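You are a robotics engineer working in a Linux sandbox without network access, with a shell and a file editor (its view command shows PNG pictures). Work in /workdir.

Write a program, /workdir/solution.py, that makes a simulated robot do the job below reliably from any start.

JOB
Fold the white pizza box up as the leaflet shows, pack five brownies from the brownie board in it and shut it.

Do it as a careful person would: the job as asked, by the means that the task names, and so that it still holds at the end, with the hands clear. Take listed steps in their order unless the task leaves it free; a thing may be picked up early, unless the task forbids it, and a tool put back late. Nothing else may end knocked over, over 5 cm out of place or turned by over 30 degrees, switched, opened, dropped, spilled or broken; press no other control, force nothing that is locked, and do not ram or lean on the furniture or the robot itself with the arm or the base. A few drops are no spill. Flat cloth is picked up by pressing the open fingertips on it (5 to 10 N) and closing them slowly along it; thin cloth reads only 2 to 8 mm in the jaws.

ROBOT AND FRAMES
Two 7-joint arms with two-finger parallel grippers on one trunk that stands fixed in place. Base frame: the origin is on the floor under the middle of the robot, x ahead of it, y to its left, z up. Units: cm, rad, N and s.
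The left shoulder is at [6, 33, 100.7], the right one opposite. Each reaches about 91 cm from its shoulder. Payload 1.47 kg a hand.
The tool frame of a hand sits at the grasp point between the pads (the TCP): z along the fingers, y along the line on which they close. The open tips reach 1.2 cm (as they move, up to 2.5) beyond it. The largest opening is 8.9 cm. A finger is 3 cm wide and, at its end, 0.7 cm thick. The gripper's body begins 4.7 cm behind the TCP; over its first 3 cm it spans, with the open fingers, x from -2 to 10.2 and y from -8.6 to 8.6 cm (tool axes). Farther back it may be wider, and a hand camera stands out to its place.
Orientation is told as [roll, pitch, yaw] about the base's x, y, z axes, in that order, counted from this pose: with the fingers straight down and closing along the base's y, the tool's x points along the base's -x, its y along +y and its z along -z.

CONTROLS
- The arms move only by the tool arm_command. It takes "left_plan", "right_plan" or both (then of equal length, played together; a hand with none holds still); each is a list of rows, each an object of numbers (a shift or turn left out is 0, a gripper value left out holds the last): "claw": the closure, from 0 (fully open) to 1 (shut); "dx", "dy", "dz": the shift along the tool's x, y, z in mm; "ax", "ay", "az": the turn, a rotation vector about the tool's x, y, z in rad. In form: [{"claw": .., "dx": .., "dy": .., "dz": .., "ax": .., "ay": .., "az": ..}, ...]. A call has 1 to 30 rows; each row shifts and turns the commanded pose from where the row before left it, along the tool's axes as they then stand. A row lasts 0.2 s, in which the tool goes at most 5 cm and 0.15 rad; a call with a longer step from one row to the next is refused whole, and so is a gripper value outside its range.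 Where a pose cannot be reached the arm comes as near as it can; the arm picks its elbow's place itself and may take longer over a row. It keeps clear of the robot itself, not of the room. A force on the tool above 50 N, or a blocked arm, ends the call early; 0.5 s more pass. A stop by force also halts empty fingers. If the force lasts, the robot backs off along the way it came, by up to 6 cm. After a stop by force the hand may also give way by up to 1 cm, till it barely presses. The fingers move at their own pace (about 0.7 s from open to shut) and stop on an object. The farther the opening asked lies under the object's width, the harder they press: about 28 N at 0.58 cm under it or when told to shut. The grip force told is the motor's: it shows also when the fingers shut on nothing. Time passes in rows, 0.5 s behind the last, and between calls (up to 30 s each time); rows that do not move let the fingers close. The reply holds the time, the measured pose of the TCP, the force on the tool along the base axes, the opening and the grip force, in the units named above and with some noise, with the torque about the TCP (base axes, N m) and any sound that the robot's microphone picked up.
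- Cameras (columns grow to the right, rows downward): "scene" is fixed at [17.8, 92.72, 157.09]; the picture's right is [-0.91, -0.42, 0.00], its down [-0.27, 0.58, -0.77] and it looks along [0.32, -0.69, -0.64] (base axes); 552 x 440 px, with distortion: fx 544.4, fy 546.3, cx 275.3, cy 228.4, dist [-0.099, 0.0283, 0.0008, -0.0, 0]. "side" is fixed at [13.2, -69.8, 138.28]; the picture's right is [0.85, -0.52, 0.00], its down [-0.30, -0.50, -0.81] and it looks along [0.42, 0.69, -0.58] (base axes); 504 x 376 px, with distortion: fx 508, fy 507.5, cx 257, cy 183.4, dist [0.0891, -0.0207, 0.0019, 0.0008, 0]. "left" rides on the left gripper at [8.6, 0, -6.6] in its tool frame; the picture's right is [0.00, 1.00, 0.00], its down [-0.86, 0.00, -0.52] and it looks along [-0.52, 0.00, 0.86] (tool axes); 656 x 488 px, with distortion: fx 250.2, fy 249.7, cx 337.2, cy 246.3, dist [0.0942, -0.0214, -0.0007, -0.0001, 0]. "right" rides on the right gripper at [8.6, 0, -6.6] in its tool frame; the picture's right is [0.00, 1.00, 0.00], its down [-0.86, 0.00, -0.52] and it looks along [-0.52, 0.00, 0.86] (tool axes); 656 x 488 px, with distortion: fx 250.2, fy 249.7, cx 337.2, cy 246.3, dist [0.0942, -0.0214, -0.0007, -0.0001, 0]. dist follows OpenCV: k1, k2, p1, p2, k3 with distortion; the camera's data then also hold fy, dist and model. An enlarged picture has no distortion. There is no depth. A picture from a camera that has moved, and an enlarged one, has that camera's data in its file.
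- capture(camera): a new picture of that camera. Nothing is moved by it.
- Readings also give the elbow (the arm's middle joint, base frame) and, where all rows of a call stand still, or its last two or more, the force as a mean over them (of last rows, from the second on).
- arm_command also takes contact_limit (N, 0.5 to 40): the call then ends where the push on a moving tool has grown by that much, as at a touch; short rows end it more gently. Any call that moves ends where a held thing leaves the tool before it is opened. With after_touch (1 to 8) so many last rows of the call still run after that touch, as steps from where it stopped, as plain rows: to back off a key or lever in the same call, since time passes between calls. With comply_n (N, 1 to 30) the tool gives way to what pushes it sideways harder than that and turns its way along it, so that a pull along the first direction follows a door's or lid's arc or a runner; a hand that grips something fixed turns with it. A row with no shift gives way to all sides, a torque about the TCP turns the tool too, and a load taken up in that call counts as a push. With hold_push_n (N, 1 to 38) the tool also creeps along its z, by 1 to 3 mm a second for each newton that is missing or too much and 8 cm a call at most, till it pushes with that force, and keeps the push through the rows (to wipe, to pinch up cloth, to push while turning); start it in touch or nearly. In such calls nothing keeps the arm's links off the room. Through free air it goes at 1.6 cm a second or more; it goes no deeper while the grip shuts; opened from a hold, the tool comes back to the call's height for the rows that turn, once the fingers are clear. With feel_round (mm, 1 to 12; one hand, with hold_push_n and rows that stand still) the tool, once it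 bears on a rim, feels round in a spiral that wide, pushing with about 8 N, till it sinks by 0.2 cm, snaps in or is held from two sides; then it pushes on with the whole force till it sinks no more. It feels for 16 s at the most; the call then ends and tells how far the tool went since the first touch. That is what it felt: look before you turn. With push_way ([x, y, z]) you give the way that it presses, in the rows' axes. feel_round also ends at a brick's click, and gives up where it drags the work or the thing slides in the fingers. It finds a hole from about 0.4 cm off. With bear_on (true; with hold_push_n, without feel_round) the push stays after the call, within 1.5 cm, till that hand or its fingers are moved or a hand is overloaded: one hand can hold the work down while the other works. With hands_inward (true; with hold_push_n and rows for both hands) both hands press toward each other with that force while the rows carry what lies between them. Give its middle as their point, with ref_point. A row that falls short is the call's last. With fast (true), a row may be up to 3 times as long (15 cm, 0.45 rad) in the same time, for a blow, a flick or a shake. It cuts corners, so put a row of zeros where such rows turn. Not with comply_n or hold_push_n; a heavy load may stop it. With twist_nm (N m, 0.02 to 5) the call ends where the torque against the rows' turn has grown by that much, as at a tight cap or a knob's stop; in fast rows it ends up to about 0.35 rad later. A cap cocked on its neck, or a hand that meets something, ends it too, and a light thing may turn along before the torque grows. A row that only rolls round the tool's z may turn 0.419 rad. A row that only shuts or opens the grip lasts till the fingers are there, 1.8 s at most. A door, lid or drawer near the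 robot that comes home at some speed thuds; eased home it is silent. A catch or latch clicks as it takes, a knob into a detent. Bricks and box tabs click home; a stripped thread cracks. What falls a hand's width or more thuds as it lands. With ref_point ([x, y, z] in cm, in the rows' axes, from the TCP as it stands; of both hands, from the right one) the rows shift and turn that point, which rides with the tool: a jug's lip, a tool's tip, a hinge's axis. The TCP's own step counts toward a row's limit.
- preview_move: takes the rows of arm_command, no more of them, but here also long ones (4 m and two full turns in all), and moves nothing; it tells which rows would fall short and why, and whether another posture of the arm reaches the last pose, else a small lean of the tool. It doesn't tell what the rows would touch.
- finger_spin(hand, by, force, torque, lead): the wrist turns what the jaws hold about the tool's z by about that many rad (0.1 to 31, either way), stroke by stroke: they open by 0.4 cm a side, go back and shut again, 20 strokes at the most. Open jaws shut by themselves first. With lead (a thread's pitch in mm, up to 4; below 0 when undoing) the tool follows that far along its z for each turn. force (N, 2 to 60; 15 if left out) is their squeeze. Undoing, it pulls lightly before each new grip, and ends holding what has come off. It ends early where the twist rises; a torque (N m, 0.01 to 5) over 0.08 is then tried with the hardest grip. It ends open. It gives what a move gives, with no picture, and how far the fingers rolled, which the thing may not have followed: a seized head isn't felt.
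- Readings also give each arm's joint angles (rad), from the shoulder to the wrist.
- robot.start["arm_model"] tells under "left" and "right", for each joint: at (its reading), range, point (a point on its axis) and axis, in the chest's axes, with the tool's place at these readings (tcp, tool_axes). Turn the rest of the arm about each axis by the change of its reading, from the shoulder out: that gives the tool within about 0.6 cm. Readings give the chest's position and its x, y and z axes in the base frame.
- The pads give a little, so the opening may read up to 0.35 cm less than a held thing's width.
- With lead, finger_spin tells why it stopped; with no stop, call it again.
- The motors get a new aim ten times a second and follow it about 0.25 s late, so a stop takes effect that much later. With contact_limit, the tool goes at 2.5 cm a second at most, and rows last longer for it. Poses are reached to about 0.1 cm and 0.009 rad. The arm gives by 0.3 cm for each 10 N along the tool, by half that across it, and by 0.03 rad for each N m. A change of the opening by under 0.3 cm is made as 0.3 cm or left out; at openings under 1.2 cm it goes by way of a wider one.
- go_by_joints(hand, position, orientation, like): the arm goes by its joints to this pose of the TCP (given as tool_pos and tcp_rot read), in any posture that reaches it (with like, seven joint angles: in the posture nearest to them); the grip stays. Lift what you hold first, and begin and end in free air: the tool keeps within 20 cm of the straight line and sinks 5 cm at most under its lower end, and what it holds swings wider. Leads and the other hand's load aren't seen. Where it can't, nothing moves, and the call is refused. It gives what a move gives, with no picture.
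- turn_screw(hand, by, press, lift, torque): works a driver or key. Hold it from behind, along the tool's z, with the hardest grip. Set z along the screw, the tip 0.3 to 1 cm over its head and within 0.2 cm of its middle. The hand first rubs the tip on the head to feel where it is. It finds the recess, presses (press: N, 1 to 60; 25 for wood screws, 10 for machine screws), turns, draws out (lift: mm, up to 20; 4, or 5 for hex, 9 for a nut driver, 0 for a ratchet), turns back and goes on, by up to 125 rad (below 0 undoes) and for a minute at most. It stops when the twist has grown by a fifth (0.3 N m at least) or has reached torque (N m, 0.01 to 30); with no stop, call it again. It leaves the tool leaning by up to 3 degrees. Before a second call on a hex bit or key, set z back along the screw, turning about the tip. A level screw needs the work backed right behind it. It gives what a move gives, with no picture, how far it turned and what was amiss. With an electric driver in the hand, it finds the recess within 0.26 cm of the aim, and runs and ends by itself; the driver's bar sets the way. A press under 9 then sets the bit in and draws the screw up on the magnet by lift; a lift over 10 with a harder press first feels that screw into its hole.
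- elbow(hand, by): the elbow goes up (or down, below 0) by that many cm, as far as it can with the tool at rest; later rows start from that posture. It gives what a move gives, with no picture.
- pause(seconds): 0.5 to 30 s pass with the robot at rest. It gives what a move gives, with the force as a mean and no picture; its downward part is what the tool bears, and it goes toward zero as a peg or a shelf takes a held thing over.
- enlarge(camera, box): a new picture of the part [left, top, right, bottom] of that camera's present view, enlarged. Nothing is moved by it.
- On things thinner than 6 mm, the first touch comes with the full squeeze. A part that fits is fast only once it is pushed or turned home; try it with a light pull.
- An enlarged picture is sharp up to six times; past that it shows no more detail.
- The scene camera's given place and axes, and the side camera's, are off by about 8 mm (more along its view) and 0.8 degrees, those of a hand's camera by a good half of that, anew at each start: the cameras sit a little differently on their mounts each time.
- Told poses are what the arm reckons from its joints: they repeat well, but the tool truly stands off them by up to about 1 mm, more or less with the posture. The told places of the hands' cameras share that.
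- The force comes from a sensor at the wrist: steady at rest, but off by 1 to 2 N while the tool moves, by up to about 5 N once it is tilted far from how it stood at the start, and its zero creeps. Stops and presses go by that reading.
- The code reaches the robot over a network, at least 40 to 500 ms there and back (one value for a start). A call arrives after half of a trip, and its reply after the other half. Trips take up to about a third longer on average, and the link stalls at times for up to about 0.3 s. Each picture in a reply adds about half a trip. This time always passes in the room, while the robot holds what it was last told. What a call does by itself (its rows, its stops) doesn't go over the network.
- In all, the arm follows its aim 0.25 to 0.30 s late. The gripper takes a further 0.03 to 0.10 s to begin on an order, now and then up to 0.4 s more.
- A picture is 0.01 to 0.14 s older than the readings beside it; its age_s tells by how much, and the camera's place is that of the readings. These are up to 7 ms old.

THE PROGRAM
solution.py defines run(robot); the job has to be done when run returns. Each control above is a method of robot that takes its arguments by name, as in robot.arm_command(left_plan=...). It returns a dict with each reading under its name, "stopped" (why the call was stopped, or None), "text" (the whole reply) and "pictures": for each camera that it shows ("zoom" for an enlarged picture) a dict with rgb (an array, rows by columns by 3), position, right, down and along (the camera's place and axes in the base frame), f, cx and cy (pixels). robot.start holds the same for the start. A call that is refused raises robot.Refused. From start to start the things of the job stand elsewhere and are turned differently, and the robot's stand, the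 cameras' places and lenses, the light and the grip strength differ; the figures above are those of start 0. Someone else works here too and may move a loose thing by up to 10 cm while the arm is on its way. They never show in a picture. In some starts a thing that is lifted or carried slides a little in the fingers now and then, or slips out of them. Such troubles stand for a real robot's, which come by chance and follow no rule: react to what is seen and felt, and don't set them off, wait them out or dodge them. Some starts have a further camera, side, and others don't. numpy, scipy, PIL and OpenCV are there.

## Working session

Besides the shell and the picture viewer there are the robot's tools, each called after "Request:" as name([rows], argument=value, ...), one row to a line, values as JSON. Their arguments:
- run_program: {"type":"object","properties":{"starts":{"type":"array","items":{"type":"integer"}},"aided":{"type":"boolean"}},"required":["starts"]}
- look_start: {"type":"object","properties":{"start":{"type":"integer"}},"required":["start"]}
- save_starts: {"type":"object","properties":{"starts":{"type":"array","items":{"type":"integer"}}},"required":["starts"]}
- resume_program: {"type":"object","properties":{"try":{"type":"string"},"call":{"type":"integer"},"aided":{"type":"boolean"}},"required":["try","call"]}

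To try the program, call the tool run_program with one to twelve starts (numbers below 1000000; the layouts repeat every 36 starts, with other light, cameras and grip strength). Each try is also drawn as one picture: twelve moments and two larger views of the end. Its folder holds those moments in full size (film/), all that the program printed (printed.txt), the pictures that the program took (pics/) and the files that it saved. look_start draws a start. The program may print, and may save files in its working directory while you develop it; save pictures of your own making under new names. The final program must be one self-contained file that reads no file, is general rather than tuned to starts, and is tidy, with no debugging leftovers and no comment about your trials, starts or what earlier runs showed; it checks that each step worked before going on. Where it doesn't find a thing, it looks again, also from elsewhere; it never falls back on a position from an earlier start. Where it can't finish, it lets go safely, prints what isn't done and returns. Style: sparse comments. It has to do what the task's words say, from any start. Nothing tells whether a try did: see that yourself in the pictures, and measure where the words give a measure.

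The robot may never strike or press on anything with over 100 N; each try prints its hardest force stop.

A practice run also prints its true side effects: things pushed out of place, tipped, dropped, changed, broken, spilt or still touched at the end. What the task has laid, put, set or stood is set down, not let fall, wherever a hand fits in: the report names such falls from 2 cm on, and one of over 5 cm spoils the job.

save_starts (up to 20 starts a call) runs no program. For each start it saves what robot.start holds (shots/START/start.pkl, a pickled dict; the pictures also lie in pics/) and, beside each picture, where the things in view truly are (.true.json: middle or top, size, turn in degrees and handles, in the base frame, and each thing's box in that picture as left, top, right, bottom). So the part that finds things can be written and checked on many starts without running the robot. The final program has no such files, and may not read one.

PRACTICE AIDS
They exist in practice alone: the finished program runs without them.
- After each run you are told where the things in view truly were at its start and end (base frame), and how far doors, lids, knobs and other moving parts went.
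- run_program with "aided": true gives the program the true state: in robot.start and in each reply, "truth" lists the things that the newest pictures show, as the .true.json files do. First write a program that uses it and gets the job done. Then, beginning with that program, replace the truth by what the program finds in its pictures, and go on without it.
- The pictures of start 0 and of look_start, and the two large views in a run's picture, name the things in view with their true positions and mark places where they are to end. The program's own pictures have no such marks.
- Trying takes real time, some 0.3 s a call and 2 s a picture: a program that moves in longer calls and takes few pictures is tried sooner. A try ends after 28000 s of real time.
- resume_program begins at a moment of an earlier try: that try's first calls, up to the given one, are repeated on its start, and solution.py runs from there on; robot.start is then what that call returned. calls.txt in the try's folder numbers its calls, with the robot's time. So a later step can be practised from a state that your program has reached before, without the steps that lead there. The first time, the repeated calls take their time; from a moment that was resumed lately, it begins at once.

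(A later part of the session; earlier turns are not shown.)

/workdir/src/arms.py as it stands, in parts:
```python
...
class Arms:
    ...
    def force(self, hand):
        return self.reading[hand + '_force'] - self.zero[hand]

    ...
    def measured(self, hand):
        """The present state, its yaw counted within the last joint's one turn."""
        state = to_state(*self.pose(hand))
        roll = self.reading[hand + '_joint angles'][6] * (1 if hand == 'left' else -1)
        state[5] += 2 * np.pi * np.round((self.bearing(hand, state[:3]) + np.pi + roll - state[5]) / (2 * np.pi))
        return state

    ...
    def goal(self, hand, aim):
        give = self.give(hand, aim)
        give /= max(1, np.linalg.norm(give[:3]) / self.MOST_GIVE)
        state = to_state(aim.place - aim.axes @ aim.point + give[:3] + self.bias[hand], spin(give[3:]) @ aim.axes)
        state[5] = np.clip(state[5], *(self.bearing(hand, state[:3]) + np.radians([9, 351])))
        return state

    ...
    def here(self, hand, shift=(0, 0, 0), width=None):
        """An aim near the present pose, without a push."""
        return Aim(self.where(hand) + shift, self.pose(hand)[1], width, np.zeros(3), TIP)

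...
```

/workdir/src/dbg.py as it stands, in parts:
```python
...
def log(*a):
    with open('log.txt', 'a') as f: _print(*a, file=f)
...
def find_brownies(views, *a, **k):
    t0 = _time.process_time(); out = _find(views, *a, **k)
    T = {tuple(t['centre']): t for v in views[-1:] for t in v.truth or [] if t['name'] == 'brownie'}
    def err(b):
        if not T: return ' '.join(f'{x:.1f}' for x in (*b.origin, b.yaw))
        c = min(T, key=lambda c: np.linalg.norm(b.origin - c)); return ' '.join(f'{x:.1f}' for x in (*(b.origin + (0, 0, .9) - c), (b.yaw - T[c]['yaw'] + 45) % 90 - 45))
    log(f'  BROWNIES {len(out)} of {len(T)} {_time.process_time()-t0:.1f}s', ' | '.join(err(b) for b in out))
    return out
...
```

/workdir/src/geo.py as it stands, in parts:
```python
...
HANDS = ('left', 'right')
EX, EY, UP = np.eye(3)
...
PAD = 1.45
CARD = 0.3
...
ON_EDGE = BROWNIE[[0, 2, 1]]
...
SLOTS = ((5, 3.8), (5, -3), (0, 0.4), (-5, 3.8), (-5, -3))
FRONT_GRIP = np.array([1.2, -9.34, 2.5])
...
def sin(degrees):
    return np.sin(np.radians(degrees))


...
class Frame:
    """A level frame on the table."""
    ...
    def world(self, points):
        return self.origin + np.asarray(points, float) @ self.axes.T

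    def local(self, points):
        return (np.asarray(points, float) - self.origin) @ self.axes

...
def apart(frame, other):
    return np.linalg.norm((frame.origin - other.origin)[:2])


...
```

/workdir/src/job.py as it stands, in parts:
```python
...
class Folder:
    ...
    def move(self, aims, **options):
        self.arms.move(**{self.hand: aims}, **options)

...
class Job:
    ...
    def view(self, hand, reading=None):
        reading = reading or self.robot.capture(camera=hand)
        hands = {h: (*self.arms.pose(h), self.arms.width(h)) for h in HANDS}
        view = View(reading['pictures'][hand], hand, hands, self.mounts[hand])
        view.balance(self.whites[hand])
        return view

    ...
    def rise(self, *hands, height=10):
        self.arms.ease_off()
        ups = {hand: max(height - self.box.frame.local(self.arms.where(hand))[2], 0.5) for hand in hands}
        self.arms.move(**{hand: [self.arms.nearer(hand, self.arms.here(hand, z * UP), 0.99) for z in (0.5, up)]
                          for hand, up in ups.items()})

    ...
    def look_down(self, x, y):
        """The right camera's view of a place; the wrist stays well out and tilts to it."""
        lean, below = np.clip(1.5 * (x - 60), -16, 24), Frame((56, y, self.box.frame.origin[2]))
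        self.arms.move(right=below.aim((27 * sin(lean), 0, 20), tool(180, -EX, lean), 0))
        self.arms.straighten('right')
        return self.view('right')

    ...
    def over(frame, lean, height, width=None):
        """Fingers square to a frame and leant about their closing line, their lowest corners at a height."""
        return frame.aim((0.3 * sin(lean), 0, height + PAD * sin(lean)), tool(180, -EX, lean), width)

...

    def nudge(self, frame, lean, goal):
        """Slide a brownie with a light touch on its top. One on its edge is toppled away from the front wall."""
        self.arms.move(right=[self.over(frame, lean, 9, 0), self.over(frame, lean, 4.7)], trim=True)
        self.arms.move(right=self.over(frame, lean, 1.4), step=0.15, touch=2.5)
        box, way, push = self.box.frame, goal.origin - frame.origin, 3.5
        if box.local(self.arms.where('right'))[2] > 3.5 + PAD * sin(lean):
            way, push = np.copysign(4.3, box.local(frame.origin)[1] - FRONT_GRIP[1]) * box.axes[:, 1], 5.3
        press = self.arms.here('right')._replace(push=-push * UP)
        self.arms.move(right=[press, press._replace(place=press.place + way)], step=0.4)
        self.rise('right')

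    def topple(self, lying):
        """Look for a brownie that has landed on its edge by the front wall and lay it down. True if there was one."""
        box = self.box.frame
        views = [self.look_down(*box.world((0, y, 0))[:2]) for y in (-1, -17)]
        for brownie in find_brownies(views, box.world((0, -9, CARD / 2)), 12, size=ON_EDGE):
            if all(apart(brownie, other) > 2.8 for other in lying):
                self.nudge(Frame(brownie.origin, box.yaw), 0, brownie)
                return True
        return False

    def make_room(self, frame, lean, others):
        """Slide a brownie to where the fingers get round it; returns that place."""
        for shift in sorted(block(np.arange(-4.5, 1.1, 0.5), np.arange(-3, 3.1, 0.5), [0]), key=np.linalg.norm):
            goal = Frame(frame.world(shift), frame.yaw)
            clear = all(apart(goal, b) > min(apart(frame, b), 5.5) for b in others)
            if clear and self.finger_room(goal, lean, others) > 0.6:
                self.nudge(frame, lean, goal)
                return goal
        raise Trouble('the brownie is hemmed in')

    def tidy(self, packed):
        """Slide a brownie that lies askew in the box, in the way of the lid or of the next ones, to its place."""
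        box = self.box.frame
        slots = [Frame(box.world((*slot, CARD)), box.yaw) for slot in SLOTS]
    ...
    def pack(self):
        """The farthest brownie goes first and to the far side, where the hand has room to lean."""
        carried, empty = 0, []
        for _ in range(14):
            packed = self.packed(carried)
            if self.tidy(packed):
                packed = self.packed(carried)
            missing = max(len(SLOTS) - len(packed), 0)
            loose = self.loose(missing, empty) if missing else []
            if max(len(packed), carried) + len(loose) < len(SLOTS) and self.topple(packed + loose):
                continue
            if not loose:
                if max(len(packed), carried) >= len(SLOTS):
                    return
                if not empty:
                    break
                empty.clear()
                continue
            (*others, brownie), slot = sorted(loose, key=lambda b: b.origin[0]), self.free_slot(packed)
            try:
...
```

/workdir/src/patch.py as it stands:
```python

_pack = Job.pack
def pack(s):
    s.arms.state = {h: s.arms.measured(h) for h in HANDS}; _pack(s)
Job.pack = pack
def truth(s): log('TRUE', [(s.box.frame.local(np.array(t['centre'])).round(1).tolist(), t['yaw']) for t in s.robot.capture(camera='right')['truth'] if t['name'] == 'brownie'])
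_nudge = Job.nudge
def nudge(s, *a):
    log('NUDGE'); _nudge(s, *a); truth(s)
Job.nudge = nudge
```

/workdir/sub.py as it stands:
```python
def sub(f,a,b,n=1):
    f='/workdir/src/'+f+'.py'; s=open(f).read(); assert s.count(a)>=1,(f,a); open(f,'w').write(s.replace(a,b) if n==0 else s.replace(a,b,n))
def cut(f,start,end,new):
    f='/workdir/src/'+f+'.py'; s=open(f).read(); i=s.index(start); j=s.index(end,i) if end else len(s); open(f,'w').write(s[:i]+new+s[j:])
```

```bash
cd /workdir && cat > /tmp/e.py <<'EOF'
import sys; sys.path.insert(0,'/workdir')
from sub import *
cut('job',"    def nudge(self","    def make_room(",'''    def nudge(self, frame, lean, goal):
        """Slide a brownie with a light touch on its top."""
        self.arms.move(right=[self.over(frame, lean, 9, 0), self.over(frame, lean, 4.7)], trim=True)
        self.arms.move(right=self.over(frame, lean, 1.4), step=0.15, touch=2.5)
        press = self.arms.here('right')._replace(push=-3.5 * UP)
        if frame.local(press.place)[2] > 3 + PAD * sin(lean):
            self.rise('right')
            self.topple(lambda brownie: apart(brownie, frame) < 2.8)
            return
        self.arms.move(right=[press, press._replace(place=press.place + goal.origin - frame.origin)], step=0.4)
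        self.rise('right')

    def topple(self, suspect):
        """Look for a brownie that has landed on its edge by the front wall and lay it down. True if there was one."""
        box = self.box.frame
        views = [self.look_down(*box.world((0, y, 0))[:2]) for y in (-1, -17)]
        brownie = next(filter(suspect, find_brownies(views, box.world((0, -9, CARD / 2)), 12, size=ON_EDGE)), None)
        if brownie is None:
            return False
        x, y, z = box.local(brownie.origin)
        yaw = (brownie.yaw + 90) % 180 - 90
        if y > FRONT_GRIP[1]:
            frame = Frame(box.world((np.clip(x, -5.1, 5.1), max(y, -6.6), z)), yaw - 90)
        else:
            frame = Frame(box.world((x, min(y, -11.6), z)), yaw + 90)
        self.arms.move(right=[self.over(frame, 0, height, 5.4) for height in (10, 6)], trim=True)
        if not self.arms.move(right=self.over(frame, 0, 2.7), step=0.3, touch=3):
            self.arms.move(right=self.over(frame, 0, 2.7, 3.55), rest=4)
            self.arms.move(right=self.over(Frame(frame.world(-1.8 * EX), frame.yaw), 36, 1.9), step=1)
            self.arms.move(right=self.arms.here('right', width=5.2), rest=4)
        self.rise('right', height=12)
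        return True

''')
sub('job',"""            if max(len(packed), carried) + len(loose) < len(SLOTS) and self.topple(packed + loose):
                continue
""","""            if max(len(packed), carried) + len(loose) < len(SLOTS):
                if self.topple(lambda brownie: all(apart(brownie, lying) > 2.8 for lying in packed + loose)):
                    continue
""")
EOF
python3 /tmp/e.py; sed -i 's/_nudge = Job.nudge/_nudge = Job.topple/; s/Job.nudge = nudge/Job.topple = nudge/; s/log(.NUDGE.); _nudge(s, \*a); truth(s)/log("NUDGE"); r = _nudge(s, *a); truth(s); D.t = getattr(D, "t", 0) + 1\n    if D.t > 2: raise SystemExit\n    return r/' src/patch.py; ./M from=090_start117:14
```

```text
resume 090_start117 call 239
Tue Dec 29 14:13:17 2026
```

Request:
resume_program(try="093_start117", call=339, aided=true)

```text
start 117: the program ran to its end; ended at 752 s after 72 calls; force stops 0; side effects: brownie was dropped, not set down; brownie was dropped, not set down; brownie was let fall 6 cm into its place; brownie was let fall 5 cm into its place; picture: runs/096_start117/film.png
truly, at the start (base frame, cm): white pizza box middle [55.3, 4.7, 74.1], turned 23.0 degrees; brownie middle [45.3, -33.9, 75.9], turned -174.0 degrees; white pizza box inside top [55.2, 4.9, 74.3], turned 23.0 degrees; brownie middle [49.5, -42.1, 75.9], turned -177.0 degrees; brownie middle [44.8, -25.4, 75.9], turned -171.0 degrees; brownie middle [52.2, -25.0, 75.9], turned -179.0 degrees; brownie middle [52.7, -33.4, 75.9], turned 180.0 degrees; white pizza box left side middle [44.5, 0.1, 74.1], turned to 0.0 degrees (shut 90.0, open 0.0); white pizza box left back ear middle [39.8, 11.3, 74.1], turned to 0.0 degrees (shut 90.0, open 0.0); white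 pizza box back wall middle [50.5, 16.0, 74.1], turned to -0.0 degrees (shut 90.0, open 0.0); white pizza box left front ear middle [49.4, -11.1, 74.1], turned to -0.0 degrees (shut 90.0, open 0.0); white pizza box front wall middle [60.1, -6.5, 74.1], turned to -0.0 degrees (shut 90.0, open 0.0); white pizza box left lid wing middle [35.9, 22.8, 74.1], turned to 0.0 degrees (shut 90.0, open 0.0); white pizza box right side middle [66.1, 9.4, 74.1], turned to 0.0 degrees (shut 90.0, open 0.0); white pizza box wall top middle [61.3, -9.1, 74.1], turned to -0.0 degrees (shut 90.0, open 0.0); white pizza box lid middle [45.9, 26.7, 74.1], turned to -0.0 degrees (shut 90.0, open 0.0)
truly, at the end (base frame, cm): white pizza box middle [48.9, 1.1, 74.1], turned 0.0 degrees; brownie middle [53.7, -2.5, 75.2], turned -180.0 degrees; white pizza box inside top [48.9, 1.2, 74.3], turned 0.0 degrees; brownie middle [53.7, 4.9, 75.2], turned -180.0 degrees; brownie middle [48.8, 1.4, 75.2], turned -180.0 degrees; brownie middle [43.6, -5.6, 76.3], turned -177.0 degrees; brownie middle [44.8, -25.4, 75.9], turned -171.0 degrees; white pizza box wall top middle [48.9, -8.3, 79.3], turned to 81.6 degrees (shut 90.0, open 0.0); white pizza box inner wall middle [48.9, -7.9, 76.8], turned to 97.5 degrees (shut 90.0, open 0.0); white pizza box front wall middle [48.9, -8.6, 76.7], turned to 89.5 degrees (shut 90.0, open 0.0); white pizza box left side middle [39.7, 1.1, 76.7], turned to 88.8 degrees (shut 90.0, open 0.0); white pizza box right lid wing middle [57.5, 24.2, 80.3], turned to 92.9 degrees (shut 90.0, open 0.0); white pizza box right front ear middle [55.1, -8.3, 76.7], turned to 89.6 degrees (shut 90.0, open 0.0); white pizza box lid middle [48.9, 24.4, 78.3], turned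 to -1.2 degrees (shut 90.0, open 0.0); white pizza box left lid wing middle [40.4, 24.2, 80.3], turned to 94.9 degrees (shut 90.0, open 0.0); white pizza box right side middle [58.1, 1.1, 76.7], turned to 89.6 degrees (shut 90.0, open 0.0)
truly, parts that move: white pizza box left side turns from 90 (shut) to 0 (open) degrees: 0 at the start, 0 to 88.9 on the way, 88.8 at the end; white pizza box left back ear turns from 90 (shut) to 0 (open) degrees: 0 at the start, 0 to 90.5 on the way, 90.5 at the end; white pizza box back wall turns from 90 (shut) to 0 (open) degrees: -0 at the start, -0 to 17.6 on the way, 17.6 at the end; white pizza box left front ear turns from 90 (shut) to 0 (open) degrees: -0 at the start, -0 to -0 on the way, -0 at the end; white pizza box front wall turns from 90 (shut) to 0 (open) degrees: -0 at the start, -0 to 89.5 on the way, 89.5 at the end; white pizza box left lid wing turns from 90 (shut) to 0 (open) degrees: 0 at the start, 0 to 94.9 on the way, 94.9 at the end; white pizza box right side turns from 90 (shut) to 0 (open) degrees: 0 at the start, 0 to 89.6 on the way, 89.6 at the end; white pizza box wall top turns from 90 (shut) to 0 (open) degrees: -0 at the start, -0 to 81.6 on the way, 81.6 at the end
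```

```bash
cd /workdir && sed -E 's/ E[lr]\[.*//; /LOOK/d' runs/096*/log.txt | cut -c1-150 | awk '/NUDGE/{p=1} /TRUE/{print; p=0} p||/PRINT/' | head -40
```

```text
NUDGE
[256] 639 r(-0.36 -1.02 20.06) F(-1 -0 -0) w0.00  
[258] 642 r(-0.39 -17.00 20.13) F(-0 0 -0) w0.00  
  BROWNIES 4 of 5 2.6s -0.1 -0.1 -1.3 0.8 | 0.2 -1.0 -0.2 0.2 | 0.2 -0.1 -0.2 0.3 | -0.4 0.0 -0.2 0.2
[260] 649 r(-5.25 -6.68 6.36) F(-1 -0 -0) w5.41 ns=89 
[261] 652 r(-5.12 -6.55 4.19) F(-0 -0 1) w5.41  stopped in row 10 (right hand): the force on the tool changed by as much as was asked; the
[262] 653 r(-5.19 -6.53 11.97) F(0 0 -0) w5.41  
TRUE [([4.9, -3.6, 1.2], -180.0), ([4.9, 3.8, 1.2], -180.0), ([-0.0, 0.3, 1.2], -180.0), ([-5.2, -6.7, 2.3], -177.0), ([-4.1, -26.5, 1.9], -171.0)]
NUDGE
[280] 689 r(-0.35 -0.90 19.95) F(0 0 -0) w0.00  
[282] 692 r(-0.39 -16.86 19.97) F(0 0 0) w0.00  
  BROWNIES 4 of 5 2.6s -0.1 -0.1 -1.3 1.4 | 0.1 -0.1 -0.2 -0.9 | -0.4 0.0 -0.2 0.2 | 0.4 -1.1 -0.2 -0.1
[284] 699 r(-5.10 -6.44 6.18) F(-0 0 0) w5.41  
[285] 701 r(-5.11 -6.53 4.18) F(-0 -0 1) w5.44  stopped in row 10 (right hand): the force on the tool changed by as much as was asked; the
[286] 703 r(-5.19 -6.63 11.93) F(-0 -0 -0) w5.41  
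TRUE [([4.8, -3.6, 1.2], -180.0), ([4.8, 3.8, 1.2], -180.0), ([-0.1, 0.4, 1.2], -180.0), ([-5.3, -6.6, 2.3], -177.0), ([-4.2, -26.4, 1.9], -171.0)]
NUDGE
[304] 740 r(-0.26 -0.96 20.03) F(0 0 -0) w0.00  
[306] 741 r(-0.35 -16.96 19.89) F(-0 1 0) w0.00  
  BROWNIES 4 of 5 2.8s -0.1 -0.1 -1.3 0.9 | 0.3 -1.1 -0.2 0.1 | 1.0 -0.0 -0.2 0.0 | -0.4 0.0 -0.2 0.5
[308] 748 r(-5.13 -6.45 6.17) F(-0 0 0) w5.41  
[309] 750 r(-5.16 -6.54 4.17) F(-0 -0 1) w5.44  stopped in row 9 (right hand): the force on the tool changed by as much as was asked; the 
[310] 752 r(-5.16 -6.59 12.07) F(0 -0 -0) w5.41  
TRUE [([4.9, -3.6, 1.2], -180.0), ([4.9, 3.8, 1.2], -180.0), ([-0.0, 0.3, 1.2], -180.0), ([-5.3, -6.7, 2.3], -177.0), ([-4.1, -26.5, 1.9], -171.0)]
```

```bash
cd /workdir && cat > src/patch.py <<'EOF'

def pack(s):
    a = s.arms; a.state = {h: a.measured(h) for h in HANDS}; box = s.box.frame
    frame = Frame(box.world((-5.1, -6.6, .15)), -90)
    a.move(right=[s.over(frame, 0, height, 5.4) for height in (10, 6)], trim=True); s.view('right')
    for z in (4.6, 4.2, 3.9, 3.6, 3.3, 3, 2.7):
        a.move(right=s.over(frame, 0, z), step=0.3, rest=2); log(a.reading['right_moment'])
        if np.linalg.norm(a.force('right')) > 6: break
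    s.view('right')
    raise SystemExit
Job.pack = pack
EOF
./M from=090_start117:14; grep -n "def tip_reach" -A4 src/geo.py;  grep -n "def aim" -A6 src/geo.py
```

```text
resume 090_start117 call 239
Tue Dec 29 14:18:12 2026
63:def tip_reach(width):
64-    return TIP[2] + 1.13 * (np.sqrt(30.25 - (width / 2 - 1) ** 2) - 5.41)
65-
66-
67-def narrow_side(axes, way, width=0.0):
93:    def aim(self, place, axes, width=None, push=(0, 0, 0), point=TIP):
94-        return Aim(self.world(place), self.axes @ axes, width, self.axes @ push, np.asarray(point, float))
95-
96-
97-def apart(frame, other):
98-    return np.linalg.norm((frame.origin - other.origin)[:2])
99-
```

Request:
resume_program(try="093_start117", call=339)

```text
start 117: the program ran to its end; ended at 612 s after 7 calls; force stops 0; side effects: sale box left side is still touched; brownie was dropped, not set down; brownie was dropped, not set down; brownie was let fall 6 cm into its place; brownie was let fall 5 cm into its place; picture: runs/097_start117/film.png
truly, at the start (base frame, cm): white pizza box middle [55.3, 4.7, 74.1], turned 23.0 degrees; brownie middle [45.3, -33.9, 75.9], turned -174.0 degrees; white pizza box inside top [55.2, 4.9, 74.3], turned 23.0 degrees; brownie middle [49.5, -42.1, 75.9], turned -177.0 degrees; brownie middle [44.8, -25.4, 75.9], turned -171.0 degrees; brownie middle [52.2, -25.0, 75.9], turned -179.0 degrees; brownie middle [52.7, -33.4, 75.9], turned 180.0 degrees; white pizza box left side middle [44.5, 0.1, 74.1], turned to 0.0 degrees (shut 90.0, open 0.0); white pizza box left back ear middle [39.8, 11.3, 74.1], turned to 0.0 degrees (shut 90.0, open 0.0); white pizza box back wall middle [50.5, 16.0, 74.1], turned to -0.0 degrees (shut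 90.0, open 0.0); white pizza box left front ear middle [49.4, -11.1, 74.1], turned to -0.0 degrees (shut 90.0, open 0.0); white pizza box front wall middle [60.1, -6.5, 74.1], turned to -0.0 degrees (shut 90.0, open 0.0); white pizza box left lid wing middle [35.9, 22.8, 74.1], turned to 0.0 degrees (shut 90.0, open 0.0); white pizza box right side middle [66.1, 9.4, 74.1], turned to 0.0 degrees (shut 90.0, open 0.0); white pizza box wall top middle [61.3, -9.1, 74.1], turned to -0.0 degrees (shut 90.0, open 0.0); white pizza box lid middle [45.9, 26.7, 74.1], turned to -0.0 degrees (shut 90.0, open 0.0)
truly, at the end (base frame, cm): white pizza box middle [48.9, 1.1, 74.1], turned 0.0 degrees; brownie middle [53.7, -2.5, 75.2], turned -180.0 degrees; white pizza box inside top [48.9, 1.2, 74.3], turned 0.0 degrees; brownie middle [53.7, 4.9, 75.2], turned -180.0 degrees; brownie middle [48.8, 1.4, 75.2], turned -180.0 degrees; brownie middle [43.6, -5.6, 76.3], turned -177.0 degrees; brownie middle [44.8, -25.4, 75.9], turned -171.0 degrees; white pizza box wall top middle [48.9, -8.3, 79.3], turned to 81.6 degrees (shut 90.0, open 0.0); white pizza box inner wall middle [48.9, -7.9, 76.8], turned to 97.5 degrees (shut 90.0, open 0.0); white pizza box front wall middle [48.9, -8.6, 76.7], turned to 89.5 degrees (shut 90.0, open 0.0); white pizza box left side middle [39.7, 1.1, 76.7], turned to 88.9 degrees (shut 90.0, open 0.0); white pizza box right front ear middle [55.1, -8.3, 76.7], turned to 89.6 degrees (shut 90.0, open 0.0); white pizza box right side middle [58.1, 1.1, 76.7], turned to 89.6 degrees (shut 90.0, open 0.0); white pizza box right lid wing middle [57.5, 24.2, 80.3], turned to 92.9 degrees (shut 90.0, open 0.0); white pizza box left back ear middle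 [42.6, 10.4, 76.8], turned to 90.5 degrees (shut 90.0, open 0.0); white pizza box lid middle [48.9, 24.4, 78.3], turned to -1.2 degrees (shut 90.0, open 0.0)
truly, parts that move: white pizza box left side turns from 90 (shut) to 0 (open) degrees: 0 at the start, 0 to 88.9 on the way, 88.9 at the end; white pizza box left back ear turns from 90 (shut) to 0 (open) degrees: 0 at the start, 0 to 90.5 on the way, 90.5 at the end; white pizza box back wall turns from 90 (shut) to 0 (open) degrees: -0 at the start, -0 to 17.6 on the way, 17.6 at the end; white pizza box left front ear turns from 90 (shut) to 0 (open) degrees: -0 at the start, -0 to -0 on the way, -0 at the end; white pizza box front wall turns from 90 (shut) to 0 (open) degrees: -0 at the start, -0 to 89.5 on the way, 89.5 at the end; white pizza box left lid wing turns from 90 (shut) to 0 (open) degrees: 0 at the start, 0 to 94.9 on the way, 94.9 at the end; white pizza box right side turns from 90 (shut) to 0 (open) degrees: 0 at the start, 0 to 89.6 on the way, 89.6 at the end; white pizza box wall top turns from 90 (shut) to 0 (open) degrees: -0 at the start, -0 to 81.6 on the way, 81.6 at the end
```

```bash
cd /workdir && sed -E 's/ E[lr]\[.*//; /LOOK/d' runs/097*/log.txt | cut -c1-100; python3 - <<'EOF'
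import cv2,glob,numpy as np
fs=sorted(glob.glob('/workdir/runs/097*/snap_*'))
cv2.imwrite('/tmp/a.png',np.hstack([cv2.imread(f)[100:488,130:550] for f in fs]))
EOF
```

```text
== 14 pack five brownies call 239 robot 601s real 0s
[240] 605 r(-5.26 -6.56 6.32) F(-0 0 -0) w5.41  
[242] 608 r(-5.06 -6.59 4.79) F(-0 -0 -0) w5.41  
[-0.04, 0.06, 0.01]
[243] 609 r(-5.03 -6.56 4.34) F(-0 -0 0) w5.41  
[-0.06, 0.04, 0.0]
[244] 610 r(-5.04 -6.56 4.22) F(1 1 3) w5.41  
[-0.07, 0.13, -0.03]
[245] 612 r(-4.98 -6.59 4.16) F(-1 -2 9) w5.52 g2.1  
[-0.07, 0.4, 0.03]
== end call 246 robot 612s real 12s
```

View /tmp/a.png

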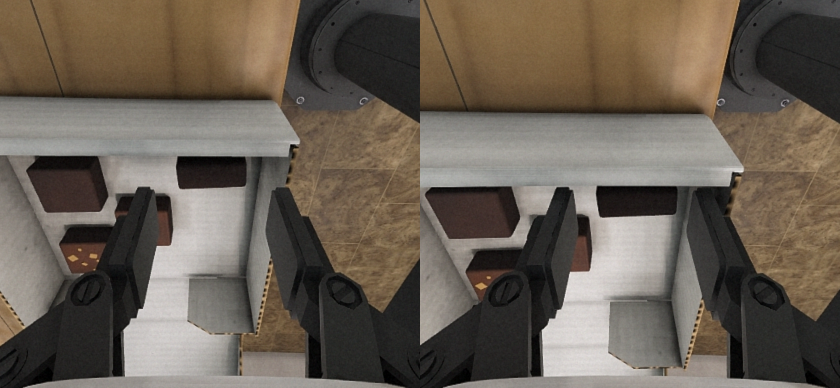

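```bash
cd /workdir && ls && wc -l src/*.py && cat src/patch.py && cat M
```

```text
B
L
M
S
T
__pycache__
cam.py
e.py
e_close.py
e_keep.py
fitk.py
lib.py
load.py
mock.py
ops.py
p.py
pics
runs
shots
show.py
solution.py
src
start0
sub.py
t1.py
t_cake.py
t_find.py
t_fol.py
t_fol2.py
t_fp.py
t_fp2.py
t_hue.py
t_level.py
t_pk.py
t_res.py
t_tab.py
top.py
tr.py
v
  211 src/arms.py
   78 src/cake.py
  116 src/dbg.py
  258 src/eyes.py
  172 src/geo.py
  877 src/job.py
   11 src/patch.py
   56 src/table.py
 1779 total

def pack(s):
    a = s.arms; a.state = {h: a.measured(h) for h in HANDS}; box = s.box.frame
    frame = Frame(box.world((-5.1, -6.6, .15)), -90)
    a.move(right=[s.over(frame, 0, height, 5.4) for height in (10, 6)], trim=True); s.view('right')
    for z in (4.6, 4.2, 3.9, 3.6, 3.3, 3, 2.7):
        a.move(right=s.over(frame, 0, z), step=0.3, rest=2); log(a.reading['right_moment'])
        if np.linalg.norm(a.force('right')) > 6: break
    s.view('right')
    raise SystemExit
Job.pack = pack
#!/usr/bin/env python3
# ./M [final] [cheat=0/1/2] [last=N] [from=RUN:STEP]   builds solution.py
import sys,pickle,glob,os,time,zlib,base64
os.chdir('/workdir'); o=dict(a.split('=') for a in sys.argv[1:] if '=' in a)
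src=''.join(open(f'src/{x}.py').read() for x in ('geo','eyes','table','cake','arms','job'))
if 'final' not in sys.argv:
    res=None
    if 'from' in o:
        r,i=o['from'].split(':'); d=glob.glob(f'runs/{r}*')[0]; f=open(d+'/state.pkl','rb')
        while True:
            st=pickle.load(f)
            if st['index']==int(i): break
        res=base64.b64encode(zlib.compress(pickle.dumps(st))); print('resume',os.path.basename(d),'call',st['n'])
    src+=f"\nRESUME={res!r}\nCHEAT={o.get('cheat',0)}\nLAST={o.get('last',99)}\n"+open('src/dbg.py').read()
    if os.path.exists('src/patch.py'): src+=open('src/patch.py').read()
compile(src,'s','exec'); open('solution.py','w').write(src); print(time.ctime())
```

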